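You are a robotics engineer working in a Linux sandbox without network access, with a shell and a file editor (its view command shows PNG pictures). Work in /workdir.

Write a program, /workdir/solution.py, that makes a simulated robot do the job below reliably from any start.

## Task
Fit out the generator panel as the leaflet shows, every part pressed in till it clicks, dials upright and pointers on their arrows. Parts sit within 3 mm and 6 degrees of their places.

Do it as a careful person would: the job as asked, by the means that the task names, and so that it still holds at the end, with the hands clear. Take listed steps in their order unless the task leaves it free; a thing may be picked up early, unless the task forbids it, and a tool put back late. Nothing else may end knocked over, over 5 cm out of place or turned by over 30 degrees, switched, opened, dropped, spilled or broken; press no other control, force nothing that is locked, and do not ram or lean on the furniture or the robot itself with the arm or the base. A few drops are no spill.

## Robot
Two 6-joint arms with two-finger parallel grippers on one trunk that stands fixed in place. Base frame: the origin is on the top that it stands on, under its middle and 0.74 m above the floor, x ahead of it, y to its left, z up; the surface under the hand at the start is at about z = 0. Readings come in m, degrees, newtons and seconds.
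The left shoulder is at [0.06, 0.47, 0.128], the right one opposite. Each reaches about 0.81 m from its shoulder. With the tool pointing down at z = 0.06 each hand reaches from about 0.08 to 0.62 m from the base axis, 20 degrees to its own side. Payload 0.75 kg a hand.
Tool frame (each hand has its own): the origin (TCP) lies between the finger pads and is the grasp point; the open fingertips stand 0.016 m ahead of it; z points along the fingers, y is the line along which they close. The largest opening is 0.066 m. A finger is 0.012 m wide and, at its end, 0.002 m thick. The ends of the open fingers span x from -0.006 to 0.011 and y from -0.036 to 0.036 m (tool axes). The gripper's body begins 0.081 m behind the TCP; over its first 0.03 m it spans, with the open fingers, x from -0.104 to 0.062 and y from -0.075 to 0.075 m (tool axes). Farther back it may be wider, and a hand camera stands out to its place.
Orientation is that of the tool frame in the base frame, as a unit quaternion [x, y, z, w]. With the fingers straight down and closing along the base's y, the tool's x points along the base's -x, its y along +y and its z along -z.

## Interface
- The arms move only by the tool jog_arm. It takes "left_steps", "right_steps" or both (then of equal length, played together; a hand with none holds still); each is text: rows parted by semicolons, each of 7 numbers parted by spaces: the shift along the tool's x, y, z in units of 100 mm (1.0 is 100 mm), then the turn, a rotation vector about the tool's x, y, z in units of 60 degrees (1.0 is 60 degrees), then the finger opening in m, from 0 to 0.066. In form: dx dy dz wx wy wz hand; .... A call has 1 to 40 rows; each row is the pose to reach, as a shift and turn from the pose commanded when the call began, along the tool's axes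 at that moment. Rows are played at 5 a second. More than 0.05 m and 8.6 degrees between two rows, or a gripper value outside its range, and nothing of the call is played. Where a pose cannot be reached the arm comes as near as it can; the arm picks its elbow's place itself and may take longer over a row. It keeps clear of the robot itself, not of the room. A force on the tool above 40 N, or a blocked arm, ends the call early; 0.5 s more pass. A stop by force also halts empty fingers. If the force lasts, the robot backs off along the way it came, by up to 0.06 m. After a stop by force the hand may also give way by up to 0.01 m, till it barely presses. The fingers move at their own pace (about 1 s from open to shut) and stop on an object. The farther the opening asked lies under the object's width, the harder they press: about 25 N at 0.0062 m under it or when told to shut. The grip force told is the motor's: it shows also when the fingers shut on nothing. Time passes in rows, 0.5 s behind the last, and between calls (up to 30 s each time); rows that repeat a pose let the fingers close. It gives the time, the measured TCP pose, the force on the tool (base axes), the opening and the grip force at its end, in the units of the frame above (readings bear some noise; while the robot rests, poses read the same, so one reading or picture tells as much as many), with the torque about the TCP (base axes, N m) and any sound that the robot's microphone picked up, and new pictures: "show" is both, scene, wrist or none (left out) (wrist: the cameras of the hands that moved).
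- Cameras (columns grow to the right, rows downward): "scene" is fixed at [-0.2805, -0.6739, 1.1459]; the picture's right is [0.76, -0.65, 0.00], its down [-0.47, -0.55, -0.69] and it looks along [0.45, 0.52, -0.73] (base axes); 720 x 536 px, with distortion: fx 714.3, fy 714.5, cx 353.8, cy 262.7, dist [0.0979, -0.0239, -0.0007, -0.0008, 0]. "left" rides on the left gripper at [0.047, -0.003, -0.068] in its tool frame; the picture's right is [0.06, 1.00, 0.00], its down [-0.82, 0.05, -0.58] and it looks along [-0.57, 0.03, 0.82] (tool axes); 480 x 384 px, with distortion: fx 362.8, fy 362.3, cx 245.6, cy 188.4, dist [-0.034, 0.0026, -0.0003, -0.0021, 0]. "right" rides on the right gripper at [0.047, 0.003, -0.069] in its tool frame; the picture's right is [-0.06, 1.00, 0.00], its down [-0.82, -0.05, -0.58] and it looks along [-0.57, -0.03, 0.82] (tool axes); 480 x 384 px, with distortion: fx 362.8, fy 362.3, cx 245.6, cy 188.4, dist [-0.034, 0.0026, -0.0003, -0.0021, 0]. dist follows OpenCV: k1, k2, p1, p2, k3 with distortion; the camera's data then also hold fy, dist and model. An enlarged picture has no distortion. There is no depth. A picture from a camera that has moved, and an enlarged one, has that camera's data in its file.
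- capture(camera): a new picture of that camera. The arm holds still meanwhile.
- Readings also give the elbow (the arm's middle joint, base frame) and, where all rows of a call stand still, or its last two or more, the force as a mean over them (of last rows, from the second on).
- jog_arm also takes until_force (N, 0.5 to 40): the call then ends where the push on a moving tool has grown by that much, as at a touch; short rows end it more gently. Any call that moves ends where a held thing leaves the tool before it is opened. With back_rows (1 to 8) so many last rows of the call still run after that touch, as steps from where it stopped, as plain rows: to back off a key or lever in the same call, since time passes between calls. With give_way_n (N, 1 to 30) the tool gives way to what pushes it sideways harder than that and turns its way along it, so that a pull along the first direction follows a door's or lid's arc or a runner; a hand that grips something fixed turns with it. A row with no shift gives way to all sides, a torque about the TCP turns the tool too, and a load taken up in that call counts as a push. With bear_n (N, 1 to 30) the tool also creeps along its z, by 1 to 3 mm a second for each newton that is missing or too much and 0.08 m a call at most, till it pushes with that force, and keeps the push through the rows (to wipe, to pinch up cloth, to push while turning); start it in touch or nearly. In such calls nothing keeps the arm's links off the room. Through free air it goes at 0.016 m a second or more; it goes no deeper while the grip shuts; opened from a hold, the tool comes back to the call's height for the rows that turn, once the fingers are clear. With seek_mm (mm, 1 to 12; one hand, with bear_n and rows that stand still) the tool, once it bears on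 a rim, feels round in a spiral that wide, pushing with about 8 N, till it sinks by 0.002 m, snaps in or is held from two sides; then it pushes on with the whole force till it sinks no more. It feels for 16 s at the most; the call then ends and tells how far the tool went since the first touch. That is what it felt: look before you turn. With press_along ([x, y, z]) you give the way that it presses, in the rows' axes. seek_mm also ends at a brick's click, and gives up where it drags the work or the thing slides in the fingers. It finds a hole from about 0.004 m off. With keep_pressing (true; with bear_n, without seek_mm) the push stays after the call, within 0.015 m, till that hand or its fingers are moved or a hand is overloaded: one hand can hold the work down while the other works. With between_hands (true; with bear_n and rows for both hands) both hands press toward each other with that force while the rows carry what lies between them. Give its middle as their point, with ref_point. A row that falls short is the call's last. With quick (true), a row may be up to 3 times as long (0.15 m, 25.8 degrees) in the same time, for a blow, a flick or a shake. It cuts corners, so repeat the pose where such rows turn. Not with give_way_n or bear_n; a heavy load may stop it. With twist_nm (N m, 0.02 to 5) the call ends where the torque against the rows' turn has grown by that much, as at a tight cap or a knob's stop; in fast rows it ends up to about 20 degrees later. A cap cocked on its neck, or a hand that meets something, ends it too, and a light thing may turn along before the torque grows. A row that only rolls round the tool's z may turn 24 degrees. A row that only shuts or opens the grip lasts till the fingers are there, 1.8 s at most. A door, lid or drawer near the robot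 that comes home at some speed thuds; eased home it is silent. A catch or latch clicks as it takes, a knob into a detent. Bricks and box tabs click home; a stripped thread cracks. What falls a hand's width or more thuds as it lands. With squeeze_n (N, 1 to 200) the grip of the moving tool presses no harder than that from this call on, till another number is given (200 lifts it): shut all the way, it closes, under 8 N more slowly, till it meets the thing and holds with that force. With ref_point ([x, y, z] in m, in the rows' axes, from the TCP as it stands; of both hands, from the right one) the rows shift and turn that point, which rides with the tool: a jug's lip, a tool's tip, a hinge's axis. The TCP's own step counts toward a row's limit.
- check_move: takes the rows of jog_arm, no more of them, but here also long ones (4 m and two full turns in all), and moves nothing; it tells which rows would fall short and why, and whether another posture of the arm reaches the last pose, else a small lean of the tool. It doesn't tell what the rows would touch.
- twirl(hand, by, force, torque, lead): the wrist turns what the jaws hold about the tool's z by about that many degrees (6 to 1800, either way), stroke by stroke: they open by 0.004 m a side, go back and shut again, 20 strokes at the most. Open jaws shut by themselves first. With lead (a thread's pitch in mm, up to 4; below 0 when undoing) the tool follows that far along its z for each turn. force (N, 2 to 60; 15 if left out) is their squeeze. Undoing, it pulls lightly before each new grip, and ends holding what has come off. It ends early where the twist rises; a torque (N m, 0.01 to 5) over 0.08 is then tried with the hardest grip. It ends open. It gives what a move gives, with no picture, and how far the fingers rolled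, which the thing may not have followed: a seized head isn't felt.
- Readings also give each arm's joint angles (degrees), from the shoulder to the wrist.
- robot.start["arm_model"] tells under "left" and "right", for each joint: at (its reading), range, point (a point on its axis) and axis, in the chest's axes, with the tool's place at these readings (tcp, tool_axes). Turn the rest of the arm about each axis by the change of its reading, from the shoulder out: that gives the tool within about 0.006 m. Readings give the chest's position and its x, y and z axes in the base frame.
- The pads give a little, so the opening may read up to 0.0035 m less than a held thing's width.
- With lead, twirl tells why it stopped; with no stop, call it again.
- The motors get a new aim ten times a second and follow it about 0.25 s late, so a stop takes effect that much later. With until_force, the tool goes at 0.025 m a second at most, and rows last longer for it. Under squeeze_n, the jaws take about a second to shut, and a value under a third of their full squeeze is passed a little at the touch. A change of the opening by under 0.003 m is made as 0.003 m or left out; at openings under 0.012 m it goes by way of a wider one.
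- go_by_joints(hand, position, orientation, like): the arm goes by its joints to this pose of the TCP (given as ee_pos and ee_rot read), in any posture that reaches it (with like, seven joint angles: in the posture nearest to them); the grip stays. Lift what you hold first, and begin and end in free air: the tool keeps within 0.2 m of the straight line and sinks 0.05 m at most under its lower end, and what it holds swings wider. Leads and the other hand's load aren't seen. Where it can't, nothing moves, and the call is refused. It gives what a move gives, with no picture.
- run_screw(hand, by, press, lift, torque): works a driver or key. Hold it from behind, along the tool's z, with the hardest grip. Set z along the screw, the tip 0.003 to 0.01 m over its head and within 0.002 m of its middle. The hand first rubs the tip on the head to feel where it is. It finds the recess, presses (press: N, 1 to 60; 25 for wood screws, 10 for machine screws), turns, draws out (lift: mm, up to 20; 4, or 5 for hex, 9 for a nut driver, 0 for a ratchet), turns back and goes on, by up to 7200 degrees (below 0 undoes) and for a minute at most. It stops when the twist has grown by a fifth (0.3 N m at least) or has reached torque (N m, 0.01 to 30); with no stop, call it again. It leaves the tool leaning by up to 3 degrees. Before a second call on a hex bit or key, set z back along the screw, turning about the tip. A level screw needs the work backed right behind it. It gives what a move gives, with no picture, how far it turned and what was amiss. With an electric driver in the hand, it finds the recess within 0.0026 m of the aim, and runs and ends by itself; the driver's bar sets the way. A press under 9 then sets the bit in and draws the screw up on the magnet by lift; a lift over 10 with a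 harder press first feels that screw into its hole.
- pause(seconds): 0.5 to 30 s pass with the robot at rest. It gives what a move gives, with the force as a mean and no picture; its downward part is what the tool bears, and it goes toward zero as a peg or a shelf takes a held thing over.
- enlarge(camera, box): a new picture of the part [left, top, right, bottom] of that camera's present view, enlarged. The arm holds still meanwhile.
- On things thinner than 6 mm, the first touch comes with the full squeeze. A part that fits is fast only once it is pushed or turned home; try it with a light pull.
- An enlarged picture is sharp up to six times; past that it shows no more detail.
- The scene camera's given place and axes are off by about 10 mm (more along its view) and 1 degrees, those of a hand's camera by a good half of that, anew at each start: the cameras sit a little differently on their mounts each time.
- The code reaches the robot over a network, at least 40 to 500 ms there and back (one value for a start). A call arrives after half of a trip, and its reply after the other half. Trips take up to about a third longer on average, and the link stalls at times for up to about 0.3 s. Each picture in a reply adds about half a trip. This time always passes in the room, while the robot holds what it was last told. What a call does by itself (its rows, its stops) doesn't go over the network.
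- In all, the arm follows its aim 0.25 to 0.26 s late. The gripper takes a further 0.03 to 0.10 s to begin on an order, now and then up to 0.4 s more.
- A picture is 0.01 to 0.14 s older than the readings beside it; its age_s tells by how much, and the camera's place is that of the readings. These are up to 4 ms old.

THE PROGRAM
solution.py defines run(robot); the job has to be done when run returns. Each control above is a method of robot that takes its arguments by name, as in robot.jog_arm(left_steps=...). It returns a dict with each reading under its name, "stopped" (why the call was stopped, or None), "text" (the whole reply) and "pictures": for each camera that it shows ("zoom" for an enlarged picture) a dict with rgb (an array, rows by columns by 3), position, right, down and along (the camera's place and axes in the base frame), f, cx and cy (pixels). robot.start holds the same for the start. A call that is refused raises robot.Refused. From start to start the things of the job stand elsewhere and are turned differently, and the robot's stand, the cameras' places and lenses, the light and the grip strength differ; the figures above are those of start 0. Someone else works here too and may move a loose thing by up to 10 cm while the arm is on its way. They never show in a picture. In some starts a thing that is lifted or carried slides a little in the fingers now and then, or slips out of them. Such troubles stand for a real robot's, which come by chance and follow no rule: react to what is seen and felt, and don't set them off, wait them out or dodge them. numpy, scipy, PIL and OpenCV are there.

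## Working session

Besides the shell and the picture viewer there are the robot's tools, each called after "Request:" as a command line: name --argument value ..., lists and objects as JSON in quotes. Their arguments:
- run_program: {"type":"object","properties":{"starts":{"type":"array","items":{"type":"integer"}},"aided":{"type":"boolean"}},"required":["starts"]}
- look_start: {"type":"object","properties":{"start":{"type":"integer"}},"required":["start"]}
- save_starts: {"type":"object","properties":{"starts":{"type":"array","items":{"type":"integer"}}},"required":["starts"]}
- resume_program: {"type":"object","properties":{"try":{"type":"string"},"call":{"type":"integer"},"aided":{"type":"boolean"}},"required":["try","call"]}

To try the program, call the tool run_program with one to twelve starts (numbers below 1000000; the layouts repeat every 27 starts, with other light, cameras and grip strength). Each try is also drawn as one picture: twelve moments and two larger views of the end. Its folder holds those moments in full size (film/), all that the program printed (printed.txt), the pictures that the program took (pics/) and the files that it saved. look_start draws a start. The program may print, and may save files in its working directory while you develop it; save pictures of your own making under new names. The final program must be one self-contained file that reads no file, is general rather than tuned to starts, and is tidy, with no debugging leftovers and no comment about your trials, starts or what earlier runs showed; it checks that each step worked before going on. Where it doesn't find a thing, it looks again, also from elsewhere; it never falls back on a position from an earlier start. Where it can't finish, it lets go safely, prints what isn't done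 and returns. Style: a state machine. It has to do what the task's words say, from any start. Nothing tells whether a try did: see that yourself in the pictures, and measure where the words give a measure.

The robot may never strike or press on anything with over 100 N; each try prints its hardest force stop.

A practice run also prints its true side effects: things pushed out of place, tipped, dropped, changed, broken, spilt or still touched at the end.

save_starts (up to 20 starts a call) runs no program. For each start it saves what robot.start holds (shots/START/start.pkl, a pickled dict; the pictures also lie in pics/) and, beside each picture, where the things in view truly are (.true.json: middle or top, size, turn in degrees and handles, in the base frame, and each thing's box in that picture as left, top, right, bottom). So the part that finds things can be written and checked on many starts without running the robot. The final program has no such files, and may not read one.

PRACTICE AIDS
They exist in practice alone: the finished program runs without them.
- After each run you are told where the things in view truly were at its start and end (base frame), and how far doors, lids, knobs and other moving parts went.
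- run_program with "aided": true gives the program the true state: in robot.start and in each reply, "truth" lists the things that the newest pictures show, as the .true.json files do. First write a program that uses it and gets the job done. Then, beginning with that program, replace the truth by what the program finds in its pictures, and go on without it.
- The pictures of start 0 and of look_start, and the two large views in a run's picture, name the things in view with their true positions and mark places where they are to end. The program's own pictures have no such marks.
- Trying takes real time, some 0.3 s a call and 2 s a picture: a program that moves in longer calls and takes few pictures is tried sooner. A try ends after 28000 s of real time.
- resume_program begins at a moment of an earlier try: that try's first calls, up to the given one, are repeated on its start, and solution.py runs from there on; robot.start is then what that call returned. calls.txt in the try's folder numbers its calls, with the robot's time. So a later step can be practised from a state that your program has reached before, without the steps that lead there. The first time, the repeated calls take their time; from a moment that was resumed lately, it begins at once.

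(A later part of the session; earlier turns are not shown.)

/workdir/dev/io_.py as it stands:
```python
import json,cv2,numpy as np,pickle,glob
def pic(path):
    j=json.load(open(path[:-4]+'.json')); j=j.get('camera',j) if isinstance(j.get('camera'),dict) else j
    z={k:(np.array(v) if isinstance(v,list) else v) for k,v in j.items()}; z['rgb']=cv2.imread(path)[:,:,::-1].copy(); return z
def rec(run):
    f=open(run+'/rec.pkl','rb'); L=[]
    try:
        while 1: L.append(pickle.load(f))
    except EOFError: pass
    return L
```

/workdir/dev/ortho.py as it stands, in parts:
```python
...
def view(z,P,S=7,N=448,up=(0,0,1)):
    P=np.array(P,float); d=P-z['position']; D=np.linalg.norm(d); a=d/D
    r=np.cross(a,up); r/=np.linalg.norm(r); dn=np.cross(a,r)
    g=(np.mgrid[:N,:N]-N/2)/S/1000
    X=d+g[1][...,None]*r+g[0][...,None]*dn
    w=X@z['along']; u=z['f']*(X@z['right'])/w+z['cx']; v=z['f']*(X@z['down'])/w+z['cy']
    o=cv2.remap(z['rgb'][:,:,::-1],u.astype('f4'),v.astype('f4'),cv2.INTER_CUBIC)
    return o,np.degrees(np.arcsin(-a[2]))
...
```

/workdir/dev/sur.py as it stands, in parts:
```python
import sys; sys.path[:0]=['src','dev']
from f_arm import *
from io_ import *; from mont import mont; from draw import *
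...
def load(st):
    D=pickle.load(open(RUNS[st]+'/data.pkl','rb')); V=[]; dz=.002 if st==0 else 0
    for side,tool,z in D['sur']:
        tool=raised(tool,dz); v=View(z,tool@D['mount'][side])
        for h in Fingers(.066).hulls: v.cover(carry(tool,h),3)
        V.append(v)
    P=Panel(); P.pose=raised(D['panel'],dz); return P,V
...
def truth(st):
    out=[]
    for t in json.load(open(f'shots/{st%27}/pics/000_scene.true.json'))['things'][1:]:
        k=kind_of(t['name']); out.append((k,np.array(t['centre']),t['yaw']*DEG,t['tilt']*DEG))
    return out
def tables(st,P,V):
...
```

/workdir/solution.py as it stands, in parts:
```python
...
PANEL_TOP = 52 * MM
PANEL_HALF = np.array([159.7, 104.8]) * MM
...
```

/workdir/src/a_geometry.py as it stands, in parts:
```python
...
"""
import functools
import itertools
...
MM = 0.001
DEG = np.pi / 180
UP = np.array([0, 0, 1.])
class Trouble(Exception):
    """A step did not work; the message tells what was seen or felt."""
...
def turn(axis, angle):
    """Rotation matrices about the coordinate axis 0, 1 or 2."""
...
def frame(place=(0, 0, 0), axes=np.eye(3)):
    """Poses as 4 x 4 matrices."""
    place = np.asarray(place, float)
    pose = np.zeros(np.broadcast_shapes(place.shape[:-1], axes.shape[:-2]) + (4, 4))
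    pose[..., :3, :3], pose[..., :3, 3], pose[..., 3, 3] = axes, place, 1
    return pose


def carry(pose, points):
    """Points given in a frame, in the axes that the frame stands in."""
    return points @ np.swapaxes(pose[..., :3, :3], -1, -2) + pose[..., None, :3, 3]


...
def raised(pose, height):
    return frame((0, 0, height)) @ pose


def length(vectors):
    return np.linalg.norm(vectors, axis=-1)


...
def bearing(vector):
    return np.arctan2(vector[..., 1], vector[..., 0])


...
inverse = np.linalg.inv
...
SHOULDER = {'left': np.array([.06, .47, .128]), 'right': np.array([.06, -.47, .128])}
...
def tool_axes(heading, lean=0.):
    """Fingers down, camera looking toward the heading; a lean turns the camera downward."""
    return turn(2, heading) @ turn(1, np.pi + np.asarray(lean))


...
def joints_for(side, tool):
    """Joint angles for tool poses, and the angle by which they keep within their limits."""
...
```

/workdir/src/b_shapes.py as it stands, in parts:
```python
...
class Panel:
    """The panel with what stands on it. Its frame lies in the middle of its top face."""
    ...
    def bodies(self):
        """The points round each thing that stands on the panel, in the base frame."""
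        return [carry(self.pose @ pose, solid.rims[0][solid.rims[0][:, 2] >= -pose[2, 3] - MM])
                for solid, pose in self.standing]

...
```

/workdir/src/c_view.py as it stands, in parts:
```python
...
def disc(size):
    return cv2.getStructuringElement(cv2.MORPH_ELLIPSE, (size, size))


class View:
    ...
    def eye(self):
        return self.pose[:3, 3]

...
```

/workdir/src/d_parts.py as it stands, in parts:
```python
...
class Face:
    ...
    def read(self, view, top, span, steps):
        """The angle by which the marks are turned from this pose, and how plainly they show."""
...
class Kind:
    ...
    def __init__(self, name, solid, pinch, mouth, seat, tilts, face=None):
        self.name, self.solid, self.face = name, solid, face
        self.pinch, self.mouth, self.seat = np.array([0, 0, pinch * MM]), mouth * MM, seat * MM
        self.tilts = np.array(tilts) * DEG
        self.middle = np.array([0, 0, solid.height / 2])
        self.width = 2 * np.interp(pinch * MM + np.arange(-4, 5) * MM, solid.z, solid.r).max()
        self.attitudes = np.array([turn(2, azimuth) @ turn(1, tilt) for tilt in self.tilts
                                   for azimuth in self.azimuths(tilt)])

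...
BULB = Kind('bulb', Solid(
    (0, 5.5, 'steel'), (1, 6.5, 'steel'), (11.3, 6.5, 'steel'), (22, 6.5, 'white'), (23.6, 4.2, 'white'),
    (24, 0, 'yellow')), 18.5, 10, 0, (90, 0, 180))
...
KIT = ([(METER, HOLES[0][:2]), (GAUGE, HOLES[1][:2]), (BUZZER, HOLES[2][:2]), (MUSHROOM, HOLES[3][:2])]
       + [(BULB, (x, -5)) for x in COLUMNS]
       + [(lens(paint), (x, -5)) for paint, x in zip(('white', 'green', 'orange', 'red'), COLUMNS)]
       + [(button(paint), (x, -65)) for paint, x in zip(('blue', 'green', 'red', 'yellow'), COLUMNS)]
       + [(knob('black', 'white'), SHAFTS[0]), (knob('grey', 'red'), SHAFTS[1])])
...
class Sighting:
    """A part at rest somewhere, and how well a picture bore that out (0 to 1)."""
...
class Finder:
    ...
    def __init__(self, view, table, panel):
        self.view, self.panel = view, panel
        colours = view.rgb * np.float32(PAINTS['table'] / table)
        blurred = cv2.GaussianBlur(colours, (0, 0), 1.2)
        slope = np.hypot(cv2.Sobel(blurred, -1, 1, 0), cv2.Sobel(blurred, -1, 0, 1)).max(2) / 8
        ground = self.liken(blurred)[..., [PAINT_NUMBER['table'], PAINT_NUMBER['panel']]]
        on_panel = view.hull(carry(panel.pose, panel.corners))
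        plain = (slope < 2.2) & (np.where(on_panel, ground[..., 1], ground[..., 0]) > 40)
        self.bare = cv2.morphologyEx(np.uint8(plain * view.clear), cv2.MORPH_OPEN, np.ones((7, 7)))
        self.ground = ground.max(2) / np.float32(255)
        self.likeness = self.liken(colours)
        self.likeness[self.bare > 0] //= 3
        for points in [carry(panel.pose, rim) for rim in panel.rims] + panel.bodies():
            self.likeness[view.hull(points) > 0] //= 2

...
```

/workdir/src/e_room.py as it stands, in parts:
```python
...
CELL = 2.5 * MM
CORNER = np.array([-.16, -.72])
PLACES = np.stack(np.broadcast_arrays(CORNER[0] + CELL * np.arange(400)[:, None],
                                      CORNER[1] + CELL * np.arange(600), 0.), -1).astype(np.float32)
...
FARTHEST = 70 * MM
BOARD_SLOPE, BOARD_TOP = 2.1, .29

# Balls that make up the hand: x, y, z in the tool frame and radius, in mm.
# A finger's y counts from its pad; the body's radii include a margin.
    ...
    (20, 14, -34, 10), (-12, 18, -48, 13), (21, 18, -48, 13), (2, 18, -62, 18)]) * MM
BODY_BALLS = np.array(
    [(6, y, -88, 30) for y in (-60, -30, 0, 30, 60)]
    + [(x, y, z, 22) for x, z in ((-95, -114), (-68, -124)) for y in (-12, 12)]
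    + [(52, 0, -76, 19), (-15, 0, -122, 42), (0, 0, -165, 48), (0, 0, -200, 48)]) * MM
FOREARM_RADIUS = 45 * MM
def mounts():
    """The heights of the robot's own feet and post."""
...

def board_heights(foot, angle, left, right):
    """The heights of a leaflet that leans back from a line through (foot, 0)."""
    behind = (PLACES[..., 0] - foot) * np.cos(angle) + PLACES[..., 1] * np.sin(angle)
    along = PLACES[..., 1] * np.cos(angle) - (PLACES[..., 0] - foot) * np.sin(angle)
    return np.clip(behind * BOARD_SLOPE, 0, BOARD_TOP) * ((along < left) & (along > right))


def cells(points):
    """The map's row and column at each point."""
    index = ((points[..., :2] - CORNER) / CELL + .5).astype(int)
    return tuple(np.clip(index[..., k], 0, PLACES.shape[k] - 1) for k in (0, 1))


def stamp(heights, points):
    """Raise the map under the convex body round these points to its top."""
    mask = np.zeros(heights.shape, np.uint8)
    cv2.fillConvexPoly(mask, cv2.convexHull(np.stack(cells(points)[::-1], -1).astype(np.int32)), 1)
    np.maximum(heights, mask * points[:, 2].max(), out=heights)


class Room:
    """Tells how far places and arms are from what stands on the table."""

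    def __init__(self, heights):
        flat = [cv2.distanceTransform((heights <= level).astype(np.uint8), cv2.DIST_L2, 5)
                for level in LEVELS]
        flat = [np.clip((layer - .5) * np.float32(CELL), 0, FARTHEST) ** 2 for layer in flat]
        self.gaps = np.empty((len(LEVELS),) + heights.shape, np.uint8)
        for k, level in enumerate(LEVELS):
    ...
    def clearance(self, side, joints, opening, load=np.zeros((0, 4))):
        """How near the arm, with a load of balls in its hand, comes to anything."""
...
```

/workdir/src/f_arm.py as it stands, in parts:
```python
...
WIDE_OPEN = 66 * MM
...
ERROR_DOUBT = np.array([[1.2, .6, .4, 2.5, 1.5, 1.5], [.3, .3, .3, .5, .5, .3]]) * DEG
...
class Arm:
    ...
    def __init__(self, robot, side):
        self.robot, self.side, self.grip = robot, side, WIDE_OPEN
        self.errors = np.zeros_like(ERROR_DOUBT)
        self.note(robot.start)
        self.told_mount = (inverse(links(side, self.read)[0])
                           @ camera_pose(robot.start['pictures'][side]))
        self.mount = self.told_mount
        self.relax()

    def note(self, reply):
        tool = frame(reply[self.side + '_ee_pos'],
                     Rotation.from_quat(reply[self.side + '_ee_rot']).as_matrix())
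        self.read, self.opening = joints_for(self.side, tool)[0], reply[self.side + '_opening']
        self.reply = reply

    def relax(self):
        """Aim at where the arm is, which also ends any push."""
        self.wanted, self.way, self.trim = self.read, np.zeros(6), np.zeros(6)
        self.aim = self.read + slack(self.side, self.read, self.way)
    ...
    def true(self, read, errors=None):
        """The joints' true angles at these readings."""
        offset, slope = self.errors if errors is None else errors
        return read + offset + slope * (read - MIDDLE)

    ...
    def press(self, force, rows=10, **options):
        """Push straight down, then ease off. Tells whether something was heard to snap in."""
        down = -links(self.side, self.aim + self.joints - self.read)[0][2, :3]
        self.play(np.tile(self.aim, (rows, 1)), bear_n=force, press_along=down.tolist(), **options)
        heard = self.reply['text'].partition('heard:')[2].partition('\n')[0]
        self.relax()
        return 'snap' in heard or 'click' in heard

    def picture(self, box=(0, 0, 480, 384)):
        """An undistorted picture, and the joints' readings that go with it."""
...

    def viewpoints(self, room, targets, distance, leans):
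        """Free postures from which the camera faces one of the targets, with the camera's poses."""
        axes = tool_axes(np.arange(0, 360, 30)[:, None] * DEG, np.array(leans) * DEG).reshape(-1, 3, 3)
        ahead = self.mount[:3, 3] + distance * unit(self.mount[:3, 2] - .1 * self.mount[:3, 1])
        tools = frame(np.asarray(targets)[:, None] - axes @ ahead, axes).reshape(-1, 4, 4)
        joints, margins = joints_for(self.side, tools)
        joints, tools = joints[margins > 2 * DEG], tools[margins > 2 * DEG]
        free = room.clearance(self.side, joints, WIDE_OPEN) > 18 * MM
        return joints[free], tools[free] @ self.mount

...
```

View /workdir/v/m.jpg

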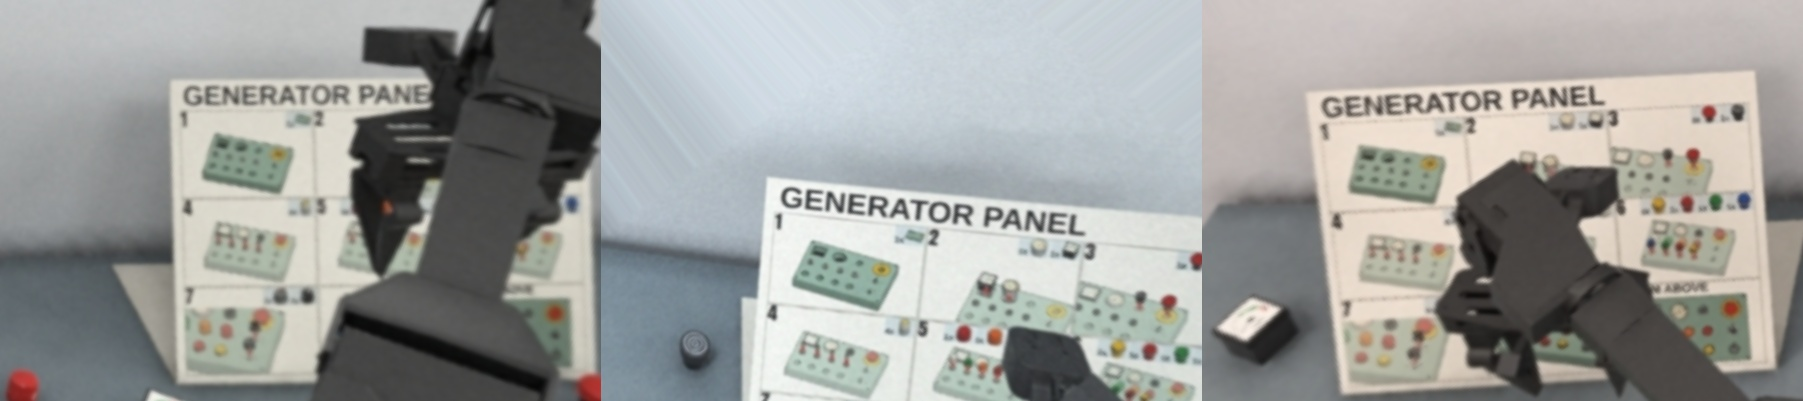

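```bash
cd /workdir
python3 - <<'E'
s=open('src/e_room.py').read()
s=s.replace("BOARD_SLOPE, BOARD_TOP = 2.1, .29","CLUTTER_TOP = 80 * MM\nBOARDS_FROM, BOARD_SLOPE, BOARD_TOP = .46, 1.95, .275")
i=s.index("def board_heights"); j=s.index("def cells")
s=s[:i]+s[j:]
s=s.replace('''class Room:''','''class Clutter:
    """The heights of the things that are not the job's, carved out by the sight of bare table."""

    def __init__(self):
        self.upper_bound = np.full(PLACES.shape[:2], CLUTTER_TOP, np.float32)

    def carve(self, view, bare):
        lens_matrix = np.c_[np.eye(3, 2) * view.focal, np.r_[view.centre, 1]] @ view.pose[:3, :3].T
        for level in np.arange(0, CLUTTER_TOP, 8 * MM):
            grid = np.c_[(0, CELL, 0), (CELL, 0, 0), np.r_[CORNER, level] - view.eye]
            free = cv2.warpPerspective(bare, lens_matrix @ grid, PLACES.shape[1::-1],
                                       flags=cv2.INTER_NEAREST | cv2.WARP_INVERSE_MAP) > 0
            self.upper_bound[free] = np.minimum(self.upper_bound[free], level)

    def heights(self):
        """The map of heights. What is large and at the back counts as a leaning leaflet."""
        taken = np.uint8(self.upper_bound > 0)
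        boards = cv2.morphologyEx(taken, cv2.MORPH_OPEN, np.ones((13, 25))) * (PLACES[..., 0] > BOARDS_FROM)
        behind = np.maximum.accumulate(boards, axis=0).cumsum(0) * CELL
        things = self.upper_bound * cv2.morphologyEx(taken, cv2.MORPH_OPEN, np.ones((3, 3)))
        things[(self.upper_bound > 0) & (behind > 0)] = 0
        heights = np.maximum(things, np.minimum(behind * BOARD_SLOPE, BOARD_TOP))
        return np.maximum(cv2.dilate(heights, disc(3)), mounts())


class Room:''')
open('src/e_room.py','w').write(s)

s=open('src/d_parts.py').read()
s=s.replace('''        self.bare = cv2.morphologyEx(np.uint8(plain * view.clear), cv2.MORPH_OPEN, np.ones((7, 7)))
''','''        plain = cv2.morphologyEx(np.uint8(plain * view.clear), cv2.MORPH_OPEN, np.ones((7, 7)))
        _, labels, stats, _ = cv2.connectedComponentsWithStats(plain, connectivity=4)
        wide = stats[:, cv2.CC_STAT_AREA] > (45 * MM * view.focal / view.eye[2]) ** 2
        self.bare = plain * wide[labels]
''')
open('src/d_parts.py','w').write(s)
E
cat > src/g_plan.py <<'E'
from f_arm import *  # build: drop


# ------------------------------------------------------------------ planning

PINCH = np.array([3.7, 0, 11]) * MM
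FINGER_ROOM, SOCKET_ROOM = 16 * MM, 10 * MM
HEADINGS = np.arange(24) * 15 * DEG
LEAST_LEAN, MOST_LEAN = -52, 45
# The degrees by which a held part's axis may lie off the fingers' own.
HOLD_ANGLES = (*range(-165, 181, 15), 35, 40, -50, 130, -140)
UPRIGHT, LYING, INVERTED = range(3)
LEG_COST = 8

# One way to hold a part at rest: the hand's heading from the part's (an index to HEADINGS),
# its lean in degrees, and a key that is the same wherever the part sits so in the fingers.
Stance = collections.namedtuple('Stance', 'rest offset lean hold')
# Where a held part goes, with the hand's axes there: a spot on the table, or None for its socket.
Landing = collections.namedtuple('Landing', 'spot axis axes')
Leg = collections.namedtuple('Leg', 'side grasp width landing')


def rest_of(pose):
    return UPRIGHT if pose[2, 2] > .8 else INVERTED if pose[2, 2] < -.8 else LYING


def stances(kind):
    for angle in HOLD_ANGLES:
        ways = [(LYING, 0, angle + min(kind.lying, 90), 0), (LYING, 12, angle - min(kind.lying, 90), 0)]
        for offset in range(0, 24, 6 if kind.solid.square else 1):
            ways += [(UPRIGHT, offset, angle, offset if kind.face else 0),
                     (INVERTED, offset, angle % 360 - 180, 0)]
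        yield from (Stance(rest, offset, lean, (angle, roll)) for rest, offset, lean, roll in ways
                    if LEAST_LEAN <= lean <= MOST_LEAN)
    yield from (Stance(LYING, offset, lean, 'ends') for offset in (6, 18) for lean in range(-30, 31, 15))


def width_of(kind, stance):
    return kind.solid.height if stance.hold == 'ends' else kind.width


def grasps(kind, stance, poses, headings):
    """Tool poses that pinch the part, with the fingertips clear of what it rests on."""
    lean = stance.lean * DEG
    tips = 5 * MM * (np.cos(lean) + abs(np.sin(lean))) + 2 * MM
    pinch = kind.middle if stance.hold == 'ends' else kind.pinch
    if stance.rest == UPRIGHT and abs(stance.lean) <= 30:
        pinch = np.maximum(pinch, (tips + MM - kind.seat) * UP)
    places = carry(poses, pinch)[..., 0, :]
    places[..., 2] = np.maximum(places[..., 2], carry(poses, kind.solid.rims[0])[..., 2].min(-1) + tips)
    axes = tool_axes(headings, lean)
    return frame(places - axes @ PINCH, axes)


def awkwardness(room, side, tools, opening):
    """The cost of working at these tool poses; infinite where the arm cannot."""
    joints, margins = joints_for(side, tools)
    costs, able = np.full(margins.shape, np.inf), margins > 2 * DEG
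    gaps = room.clearance(side, joints[able], min(opening, WIDE_OPEN))
    reach = length((tools[able][:, :3, 3] - SHOULDER[side])[:, :2])
    costs[able] = np.where(gaps > 1.5 * MM, 10 * np.exp(-gaps / (4 * MM)), np.inf) + (
        3 * np.exp(-margins[able] / (4 * DEG)) + (np.maximum(reach - .45, 0) / .12) ** 2
        + (1 + tools[able][:, 2, 2]) * 3)
    return costs


class Planner:
    """Finds the cheapest chain of picking up and setting down that ends with the part in its socket."""

    def __init__(self, room, kind, seat, spots, whim):
        self.room, self.kind, self.spots, self.whim = room, kind, spots, whim
        self.stances, self.tables = list(stances(kind)), {}
        self.onward = collections.defaultdict(lambda: (np.inf, None))
        for side, stance in itertools.product(SHOULDER, self.stances):
            if stance.rest == UPRIGHT and abs(stance.lean) <= 30:
                tool = grasps(kind, stance, seat, bearing(seat[:3, 0]) + HEADINGS[stance.offset])
                cost = awkwardness(room, side, raised(tool, 6 * MM)[None], kind.width + SOCKET_ROOM)[0]
                self.offer(side, stance, cost + (stance.lean / 12) ** 2, Landing(None, UP, tool[:3, :3]))

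    def offer(self, side, stance, cost, landing):
        if cost < self.onward[side, stance.hold][0]:
            self.onward[side, stance.hold] = cost, landing

    def table(self, side, stance):
        """The costs of the stance at every spot, for every heading of the part."""
        key = side, stance.rest, stance.lean, stance.hold == 'ends'
        if key not in self.tables:
            pose = self.kind.resting(np.zeros(3), turn(1, (stance.rest == LYING) * self.kind.lying * DEG))
            tools = grasps(self.kind, stance, pose, HEADINGS)
            tools[:, :2, 3] = -(tools[:, :3, :3] @ PINCH)[:, :2]
            self.tables[key] = self.whim(len(self.spots))[:, None] + awkwardness(
                self.room, side, frame(self.spots)[:, None] @ tools,
                width_of(self.kind, stance) + FINGER_ROOM)
        return np.roll(self.tables[key], -stance.offset, 1)

    def add_a_stop(self):
        """Allow one more setting down on the way to the socket."""
        ways = [(side, stance) for side in SHOULDER for stance in self.stances if stance.rest != INVERTED]
        resting = np.full((2, len(self.spots), len(HEADINGS)), np.inf)
        for side, stance in ways:
            onward = self.onward[side, stance.hold][0] + LEG_COST + 3 * (stance.hold == 'ends')
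            if onward < np.inf:
                resting[stance.rest] = np.minimum(resting[stance.rest], self.table(side, stance) + onward)
        for side, stance in ways:
            if resting[stance.rest].min() < self.onward[side, stance.hold][0]:
                costs = self.table(side, stance) + resting[stance.rest]
                spot, heading = np.unravel_index(costs.argmin(), costs.shape)
                axis = turn(2, HEADINGS[heading]) @ turn(1, (stance.rest == LYING) * self.kind.lying * DEG) @ UP
                self.offer(side, stance, costs.min(), Landing(self.spots[spot], axis, tool_axes(
                    HEADINGS[heading] + HEADINGS[stance.offset], stance.lean * DEG)))

    def first_leg(self, pose):
        """The grasp for the part at this pose, and where to take it."""
        rest, starts = rest_of(pose), []
        heading = bearing(pose[:3, 2] if rest == LYING else pose[:3, 0])
        lift = 6 * MM * (pose[2, 3] > PANEL_TOP / 3 and carry(pose, self.kind.middle)[0, 2] > PANEL_TOP / 2 + self.kind.middle[2])
        usable = [stance for stance in self.stances if stance.rest == rest]
        tools = np.array([grasps(self.kind, stance, pose, heading + HEADINGS[stance.offset]) for stance in usable])
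        widths = np.array([width_of(self.kind, stance) for stance in usable])
        for side, width in itertools.product(SHOULDER, set(widths)):
            costs = awkwardness(self.room, side, raised(tools, lift), width + FINGER_ROOM) + self.whim(len(tools))
            starts += [(costs[k] + 3 * (usable[k].hold == 'ends'), side, usable[k].hold, tools[k], width)
                       for k in np.flatnonzero((widths == width) & (costs < np.inf))]
        if not starts:
            raise Trouble(f'the fingers cannot get at the {self.kind.name}')
        for stops in range(5):
            cost, side, hold, tool, width = min(starts, key=lambda s: s[0] + self.onward[s[1], s[2]][0])
            onward, landing = self.onward[side, hold]
            if cost + onward < (stops + 1) * (LEG_COST + 2) or not len(self.spots):
                break
            self.add_a_stop()
        if landing is None:
            raise Trouble(f'no way to bring the {self.kind.name} to its place')
        return Leg(side, tool, width, landing)
E
sed -i 's/^import functools/import collections\nimport functools/' src/a_geometry.py
python3 - <<'E'
s=open('/workdir/src/d_parts.py').read()
s=s.replace("        self.tilts = np.array(tilts) * DEG\n","        self.tilts, self.lying = np.array(tilts) * DEG, sorted(tilts)[1]\n")
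open('/workdir/src/d_parts.py','w').write(s)
E
sed -i 's/^from f_arm import/from g_plan import/' dev/sur.py
cat > dev/t_plan.py <<'E'
from sur import *
import time,collections
cnt=collections.Counter(); t0=time.time(); n=0
for st in [int(a) for a in sys.argv[1:]] or range(27):
    p=json.load(open(f'shots/{st}/pics/000_scene.true.json'))['things'][0]; P=Panel(); P.pose=frame((*p['centre'][:2],PANEL_TOP),turn(2,p['yaw']*DEG))
    far=carry(P.pose,P.corners)[:,0].max(); foot=max(.49,far+.045); x,y=PLACES[...,0],PLACES[...,1]
    base=np.maximum(mounts(),np.clip((x-foot)*1.95,0,.275)*((abs(y-p['centre'][1]-.02)<.215)|(y<-.34))); base[(abs(y+.27)<.02)&(x>.2)&(x<.52)]=.075; stamp(base,carry(P.pose,P.corners))
    rng=np.random.default_rng(st); L=[Sighting(k,k.resting(c*(1,1,0),turn(2,yaw+(np.pi if k is not BULB else 0)*(tilt>0))@turn(1,tilt)),1) for k,c,yaw,tilt in truth(st)]
    hull=cv2.convexHull(np.float32([s.middle[:2] for s in L]+[s[:2] for s in SHOULDER.values()])); out=[]
    for k,xy in KIT:
        seat=P.pose@frame((*np.array(xy)*MM,k.seat)); c=[s for s in L if s.kind.name==k.name]
        if not c:
            if k.face: 
                h=base.copy(); [stamp(h,b) for b in P.bodies()]; pl=Planner(Room(h),k,seat,np.zeros((0,3)),lambda n:np.zeros(n)); out.append('%s:%d holds'%(k.name[:7],sum(v[0]<9 for v in pl.onward.values())))
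            P.standing.append((k.solid,inverse(P.pose)@seat)); continue
        s=c[0]; L.remove(s); h=base.copy()
        for b in P.bodies()+[o.outline for o in L]: stamp(h,b)
        room=Room(h); spots=PLACES[::12,::12].reshape(-1,3).astype(float); spots=spots[room.gap(spots)>k.solid.radius+.022]; spots=spots[[cv2.pointPolygonTest(hull,q[:2].tolist(),True)>0 for q in spots]]
        pose=s.pose; txt=''
        try:
            for leg in range(6):
                g=Planner(room,k,seat,spots,lambda n:np.zeros(n)).first_leg(pose); n+=1; ln=np.arctan2(-g.grasp[2,0],-g.grasp[2,2])/DEG
                gap=room.clearance(g.side,joints_for(g.side,g.grasp)[0],min(.066,g.width+FINGER_ROOM)); txt+=' %s%+.0f%s%s'%(g.side[0],ln,'E' if g.width!=k.width else '','(%.0f)'%(gap/MM) if gap<.005 else '')
                if g.landing.spot is None: break
                A=g.landing.axes@g.grasp[:3,:3].T@pose[:3,:3]; A=Rotation.align_vectors([g.landing.axis],[A[:,2]])[0].as_matrix()@A; pose=k.resting(g.landing.spot,A)
            cnt[leg+1]+=1
            if leg>(k.tilts[0]>0)+1 or '(' in txt or 'E' in txt or abs(ln)>20: out.append(k.name[:7]+':'+txt)
        except Trouble as e: out.append('!!'+str(e)+txt+str((s.middle/MM).astype(int))); cnt['fail']+=1
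        P.standing.append((k.solid,inverse(P.pose)@seat))
    print(st,len(spots),' | '.join(out),flush=True)
print(cnt,(time.time()-t0)/n)
E
timeout 550 python3 dev/t_plan.py 0 1 2 3 4 5 6 7 8 9
```

```text
0 178 mushroo: r+30 | bulb: l+0E l-40 l+0 | black k:25 holds | grey kn:37 holds
1 167 oil gau: l-30 | bulb: r-30E r-40 l+0 | red len: l-30 | red but: r-30E r+43 r+0 | black k:85 holds | grey kn:78 holds
2 190 bulb: l-40(2) l+15 | blue bu: l+38 l-30 | !!the fingers cannot get at the red button[581 -54  14] | black k:101 holds | grey kn:138 holds
3 224 bulb: l+0E(4) l-40 l+0 | white l: l+30 | orange : r-30 | black k:149 holds | grey kn:136 holds
4 188 !!the fingers cannot get at the bulb[477  40   6] | bulb: l-40(3) l+0 | !!the fingers cannot get at the bulb[ 500 -231    6] | orange : r+30 | green b: l+15E(3) l+43 l+0 | black k:149 holds | grey kn:136 holds
5 192 bulb: l+0(4) l-40 l+0 | !!the fingers cannot get at the bulb[468 229   6] | orange : r+30 | green b: l-15E l+43 l+0 | red but: r+0E r-38 l+0 | black k:149 holds | grey kn:136 holds
6 207 !!the fingers cannot get at the bulb[470  36   6] | blue bu: l-8(4) l+43 l+0 | black k:133 holds | grey kn:137 holds
7 195 mushroo: r+30 | green l: l+30 | !!the fingers cannot get at the red lens[516 339  14] | green b: l+15E l+43 l+0 | black k:138 holds | grey kn:148 holds
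8 204 !!the fingers cannot get at the bulb[459 131   6] | !!the fingers cannot get at the bulb[170 161   6] | white l: l+0(3) | red but: l-22(2) l+38 l+0 | black k:140 holds | grey kn:136 holds
9 179 mushroo: r+30 | !!the fingers cannot get at the bulb[239 -29   6] | bulb: l-15E l-40 l+0 | bulb: r+15E r-40 l+0 | black k:37 holds | grey kn:65 holds
Counter({1: 64, 3: 43, 2: 34, 'fail': 9}) 0.22796436927327707
```

```bash
cd /workdir && cat > dev/t_a.py <<'E'
from sur import *
R=[];N=[]
for st in range(27):
    p=json.load(open(f'shots/{st}/pics/000_scene.true.json'))['things'][0]; T=frame((*p['centre'][:2],0),turn(2,p['yaw']*DEG)); tr=truth(st)
    for k,c,yaw,tilt in tr:
        l=carry(inverse(T),c)[0,:2]; d=np.maximum(abs(l)-PANEL_HALF,0); nb=min(length((c-o[1])[:2])-o[0].solid.radius for o in tr if o[1] is not c)
        R.append((round(length(d)/MM),st,k.name,int((yaw/DEG-p['yaw']-(0 if d[0]>d[1] else 90))%180))); N.append((round(nb/MM),st,k.name))
print([r for r in sorted(R) if r[2]=='bulb'][:22]); print([r for r in sorted(R) if 'button' in r[2] and 'mush' not in r[2]][:10]); print([r for r in sorted(R) if r[2]!='bulb' and 'button' not in r[2]][:10]); print(sorted(N)[:14])
E
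python3 dev/t_a.py; ls runs/020_start0 runs/013_start0/pics | head -30; sed -n 1,17p dev/x_side.py | cut -c1-220
```

```text
[(29, 10, 'bulb', 79), (29, 14, 'bulb', 17), (30, 15, 'bulb', 10), (32, 24, 'bulb', 49), (33, 3, 'bulb', 89), (33, 18, 'bulb', 27), (34, 8, 'bulb', 80), (36, 25, 'bulb', 44), (36, 26, 'bulb', 149), (38, 5, 'bulb', 40), (38, 15, 'bulb', 142), (40, 5, 'bulb', 32), (40, 9, 'bulb', 70), (41, 6, 'bulb', 176), (44, 5, 'bulb', 61), (44, 12, 'bulb', 86), (45, 6, 'bulb', 107), (45, 8, 'bulb', 46), (45, 14, 'bulb', 105), (47, 16, 'bulb', 177), (49, 0, 'bulb', 111), (49, 23, 'bulb', 89)]
[(40, 20, 'blue button', 83), (43, 15, 'blue button', 55), (43, 22, 'green button', 104), (46, 8, 'red button', 165), (46, 10, 'green button', 144), (46, 26, 'green button', 136), (50, 13, 'red button', 141), (50, 21, 'blue button', 71), (53, 0, 'blue button', 66), (54, 6, 'green button', 110)]
[(31, 20, 'red lens', 4), (36, 22, 'green lens', 144), (37, 26, 'orange lens', 107), (38, 8, 'white lens', 2), (39, 15, 'buzzer', 124), (40, 9, 'orange lens', 57), (40, 22, 'buzzer', 164), (42, 24, 'white lens', 30), (44, 13, 'white lens', 0), (45, 10, 'white lens', 80)]
[(32, 2, 'bulb'), (35, 4, 'bulb'), (36, 2, 'bulb'), (37, 5, 'bulb'), (37, 11, 'bulb'), (37, 12, 'bulb'), (37, 19, 'white lens'), (38, 5, 'bulb'), (39, 9, 'green lens'), (39, 9, 'red lens'), (40, 2, 'orange lens'), (40, 16, 'bulb'), (41, 14, 'bulb'), (42, 6, 'bulb')]
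runs/013_start0/pics:
000_left.json
000_left.png
000_right.json
000_right.png
000_scene.json
000_scene.png

runs/020_start0:
calls.txt
film
film.png
log.txt
pics
printed.txt
rec.pkl
side.pkl
solution.py
def run(robot):
    arm,panel,room=setup(robot); out=[]
    h=np.maximum(mounts(),board_heights(.5,0,.4,-.05)); h=np.maximum(h,board_heights(.5,0,-.25,-1)); stamp(h,carry(panel.pose,panel.corners)+(0,0,.015)); h[(PLACES[...,1]<-.2)&(h<.07)]=.07; room=Room(np.maximum(h,.035))
    for side,things in (('left',dict(buzzer=(.2735,.3543),lens=(.2963,.446),knob=(.34,.378),bulb=(.329,.282),button=(.402,.501))),('right',dict(button=(.413,-.027),knob=(.622,-.168)))):
        arm=robot.arms[side]
        for name,xy in things.items():
            c=np.r_[xy,S[name].height/2-.002 if name not in('bulb','button') else .008]; used=[]
            for leans,d in (((-32,-40),.25),((-25,-32,-40),.23),((0,),.19),((30,),.17)):
                J,C=arm.viewpoints(room,[c],d,leans)
                if not len(J): continue
                gain=-arm.effort(J)*.1+C[:,2,2]*2+(np.min([length(C[:,:3,2]-u) for u in used],0)*2 if used else 0); i=gain.argmax(); used.append(C[i,:3,2])
                try: arm.follow(route(room,side,arm.joints,J[i],.066,NO)[1:])
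                except Trouble as e: log(e); continue
                z=arm.picture(); v=View(z,arm.tool@arm.mount); w=(S[name].radius+.014)*363/d; p=np.clip(v.project(c),(w*1.25,w),(480-w*1.25,384-w))
                z=arm.picture([p[0]-w*1.25,p[1]-w,p[0]+w*1.25,p[1]+w]); out.append((name,side,c,arm.tool,arm.tool@arm.mount,z))
        arm.follow(route(room,side,arm.joints,joints_for(side,frame(SHOULDER[side]+(.2,0,.11),tool_axes(0.)))[0],.066,NO)[1:])
    pickle.dump(out,open('side.pkl','wb'))
```

```bash
cd /workdir && python3 - <<'E'
s=open('src/e_room.py').read()
i=s.index("# Balls that make up"); j=s.index("BODY_BALLS = ")
s=s[:i]+'''# Balls that make up the hand: x, y, z in the tool frame and radius, in mm. A finger's lie along
# its edges, at several distances from its tip, with y from its pad. The body's include a margin.
FINGER_BALLS = np.array([
    (3.7 + across * (4 + widening * back), 1 + thickening * back, 16 - back, 1.2 + .06 * back)
    for back in (1, 8, 16, 25, 34, 43, 53, 65) for across, widening, thickening in (
        (-1, .31, .14), (1, .31, .14), (-1, .14, .38), (0, 0, .38), (1, .14, .38))]) * MM
'''+s[j:]
s=s.replace("(52, 0, -76, 19), ","(52, 0, -76, 19), (4, 0, -66, 18), ")
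open('src/e_room.py','w').write(s)

s=open('src/g_plan.py').read()
s=s.replace("FINGER_ROOM, SOCKET_ROOM = 16 * MM, 10 * MM","FINGER_ROOM, TIGHT_ROOM = 16 * MM, 9 * MM")
s=s.replace("SOCKET_ROOM","TIGHT_ROOM")
s=s.replace("'side grasp width landing'","'side grasp width room landing'")
i=s.index("        lift = 6 * MM"); j=s.index("        if not starts:")
s=s[:i]+'''        usable = [stance for stance in self.stances if stance.rest == rest]
        tools = np.array([grasps(self.kind, stance, pose, heading + HEADINGS[stance.offset]) for stance in usable])
        widths = np.array([width_of(self.kind, stance) for stance in usable])
        tested = raised(tools, 6 * MM) if carry(pose, self.kind.pinch)[0, 2] > PANEL_TOP else tools
        for side, width, spare in itertools.product(SHOULDER, set(widths), (FINGER_ROOM, TIGHT_ROOM)):
            costs = (awkwardness(self.room, side, tested, width + spare) + self.whim(len(tools))
                     + 2 * (spare == TIGHT_ROOM) + 3 * (width != self.kind.width))
            starts += [(costs[k], (side, usable[k].hold), tools[k], width, spare)
                       for k in np.flatnonzero((widths == width) & (costs < np.inf))]
'''+s[j:]
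s=s.replace('''            cost, side, hold, tool, width = min(starts, key=lambda s: s[0] + self.onward[s[1], s[2]][0])
            onward, landing = self.onward[side, hold]
''','''            cost, key, *grasp = min(starts, key=lambda start: start[0] + self.onward[start[1]][0])
            onward, landing = self.onward[key]
''').replace("return Leg(side, tool, width, landing)","return Leg(key[0], *grasp, landing)")
open('src/g_plan.py','w').write(s)

s=open('src/f_arm.py').read()
s=s.replace('''        self.reply = reply
''','''        self.reply = reply
        heard = reply['text'].partition('heard:')[2].partition('\\n')[0]
        self.clicks += 'snap' in heard or 'click' in heard
''')
s=s.replace("        self.errors = np.zeros_like(ERROR_DOUBT)\n","        self.errors, self.clicks, self.table = np.zeros_like(ERROR_DOUBT), 0, None\n")
s=s.replace('''Push straight down, then ease off. Tells whether something was heard to snap in."""''','''Push straight down, then ease off."""''')
s=s.replace('''        heard = self.reply['text'].partition('heard:')[2].partition('\\n')[0]
        self.relax()
        return 'snap' in heard or 'click' in heard
''','''        self.relax()
''')
s=s.replace("def viewpoints(self, room, targets, distance, leans):","def viewpoints(self, room, targets, distance, leans, heading=0.):")
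s=s.replace("axes = tool_axes(np.arange(0, 360, 30)[:, None] * DEG, np.array(leans) * DEG).reshape(-1, 3, 3)","headings = heading + np.arange(0, 360, 30)[:, None] * DEG\n        axes = tool_axes(headings, np.array(leans) * DEG).reshape(-1, 3, 3)")
open('src/f_arm.py','w').write(s)
E
sed -i 's/g.width+FINGER_ROOM/g.width+g.room/' dev/t_plan.py
python3 -c "
import sys; sys.path[:0]=['dev']
from sur import *
R=rec('runs/022_start3'); print(R[0].keys()); print(R[0]['text'][:300])"; timeout 550 python3 dev/t_plan.py 2 4 5 6 7 8 9 10 14 15 24 | cut -c1-400
```

```text
dict_keys(['stopped', 'text', 'time_s', 'left_ee_pos', 'left_ee_rot', 'left_ft_force', 'left_moment', 'left_opening', 'left_gripper_force', 'left_joint angles', 'left_elbow', 'right_ee_pos', 'right_ee_rot', 'right_ft_force', 'right_moment', 'right_opening', 'right_gripper_force', 'right_joint angles', 'right_elbow', 'chest position', 'chest axes', 'pictures', 'arm_model'])
time_s: 0.0
left_ee_pos: [0.3037, 0.4186, 0.2848]
left_ee_rot: [0.0, 1.0, 0.002, -0.003]
left_ft_force: [0.0, 0.2, -0.1]
left_moment: [-0.02, -0.02, -0.02]
left_opening: 0.066
left_gripper_force: 0.1
left_joint angles: [12.0, -19.6, 0.0, 99.3, -0.1, 100.8, 11.9]
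left_elbow: [0.0161, 0.479, 0.431]
ri
2 190 bulb: r+0E r-40 l+0 | blue bu: l+38 l-30 | !!the fingers cannot get at the red button[581 -54  14] | black k:109 holds | grey kn:130 holds
4 188 !!the fingers cannot get at the bulb[477  40   6] | bulb: l-40(3) l+0 | !!the fingers cannot get at the bulb[ 500 -231    6] | green b: l-15E l+43 l+0 | black k:143 holds | grey kn:148 holds
5 192 !!the fingers cannot get at the bulb[468 229   6] | orange : r+30 | green b: l-15E l+43 l+0 | red but: r+0E r-38 l+0 | black k:143 holds | grey kn:148 holds
6 207 !!the fingers cannot get at the bulb[470  36   6] | black k:125 holds | grey kn:128 holds
7 195 mushroo: r-30 | green l: l+30 | !!the fingers cannot get at the red lens[516 339  14] | green b: l+15E l+43 l+0 | black k:133 holds | grey kn:140 holds
8 204 bulb: l+0E(5) l-40 l+0 | bulb: l+0(5) l-40 l+0 | red but: l-22(4) l+38 l+0 | black k:135 holds | grey kn:128 holds
9 179 mushroo: r-30 | bulb: l+0E(5) l-40 l+0 | bulb: l-15E l-40 l+0 | bulb: r+15E r-40 l+0 | white l: l-30 | black k:39 holds | grey kn:64 holds
10 194 bulb: r-40(2) r-40 l+0 | bulb: l+30E l-40 l+0 | bulb: r+15E r-40 r+0 | red len: l+30 | green b: l+30E l+43 l+0 | black k:144 holds | grey kn:70 holds
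14 209 bulb: l-15E l-40 l+0 | !!the fingers cannot get at the bulb[186  27   6] | green b: l-15E l+43 l+0 | black k:143 holds | grey kn:148 holds
15 196 oil gau: r-15 l-30 | bulb: l-40(5) l+0 | !!the fingers cannot get at the bulb[463 130   6] | black k:143 holds | grey kn:148 holds
24 218 mushroo: l-30 | bulb: l-30E l-40 l+0 | black k:100 holds | grey kn:100 holds
Counter({1: 67, 3: 52, 2: 38, 'fail': 8}) 0.2746815673483654
```

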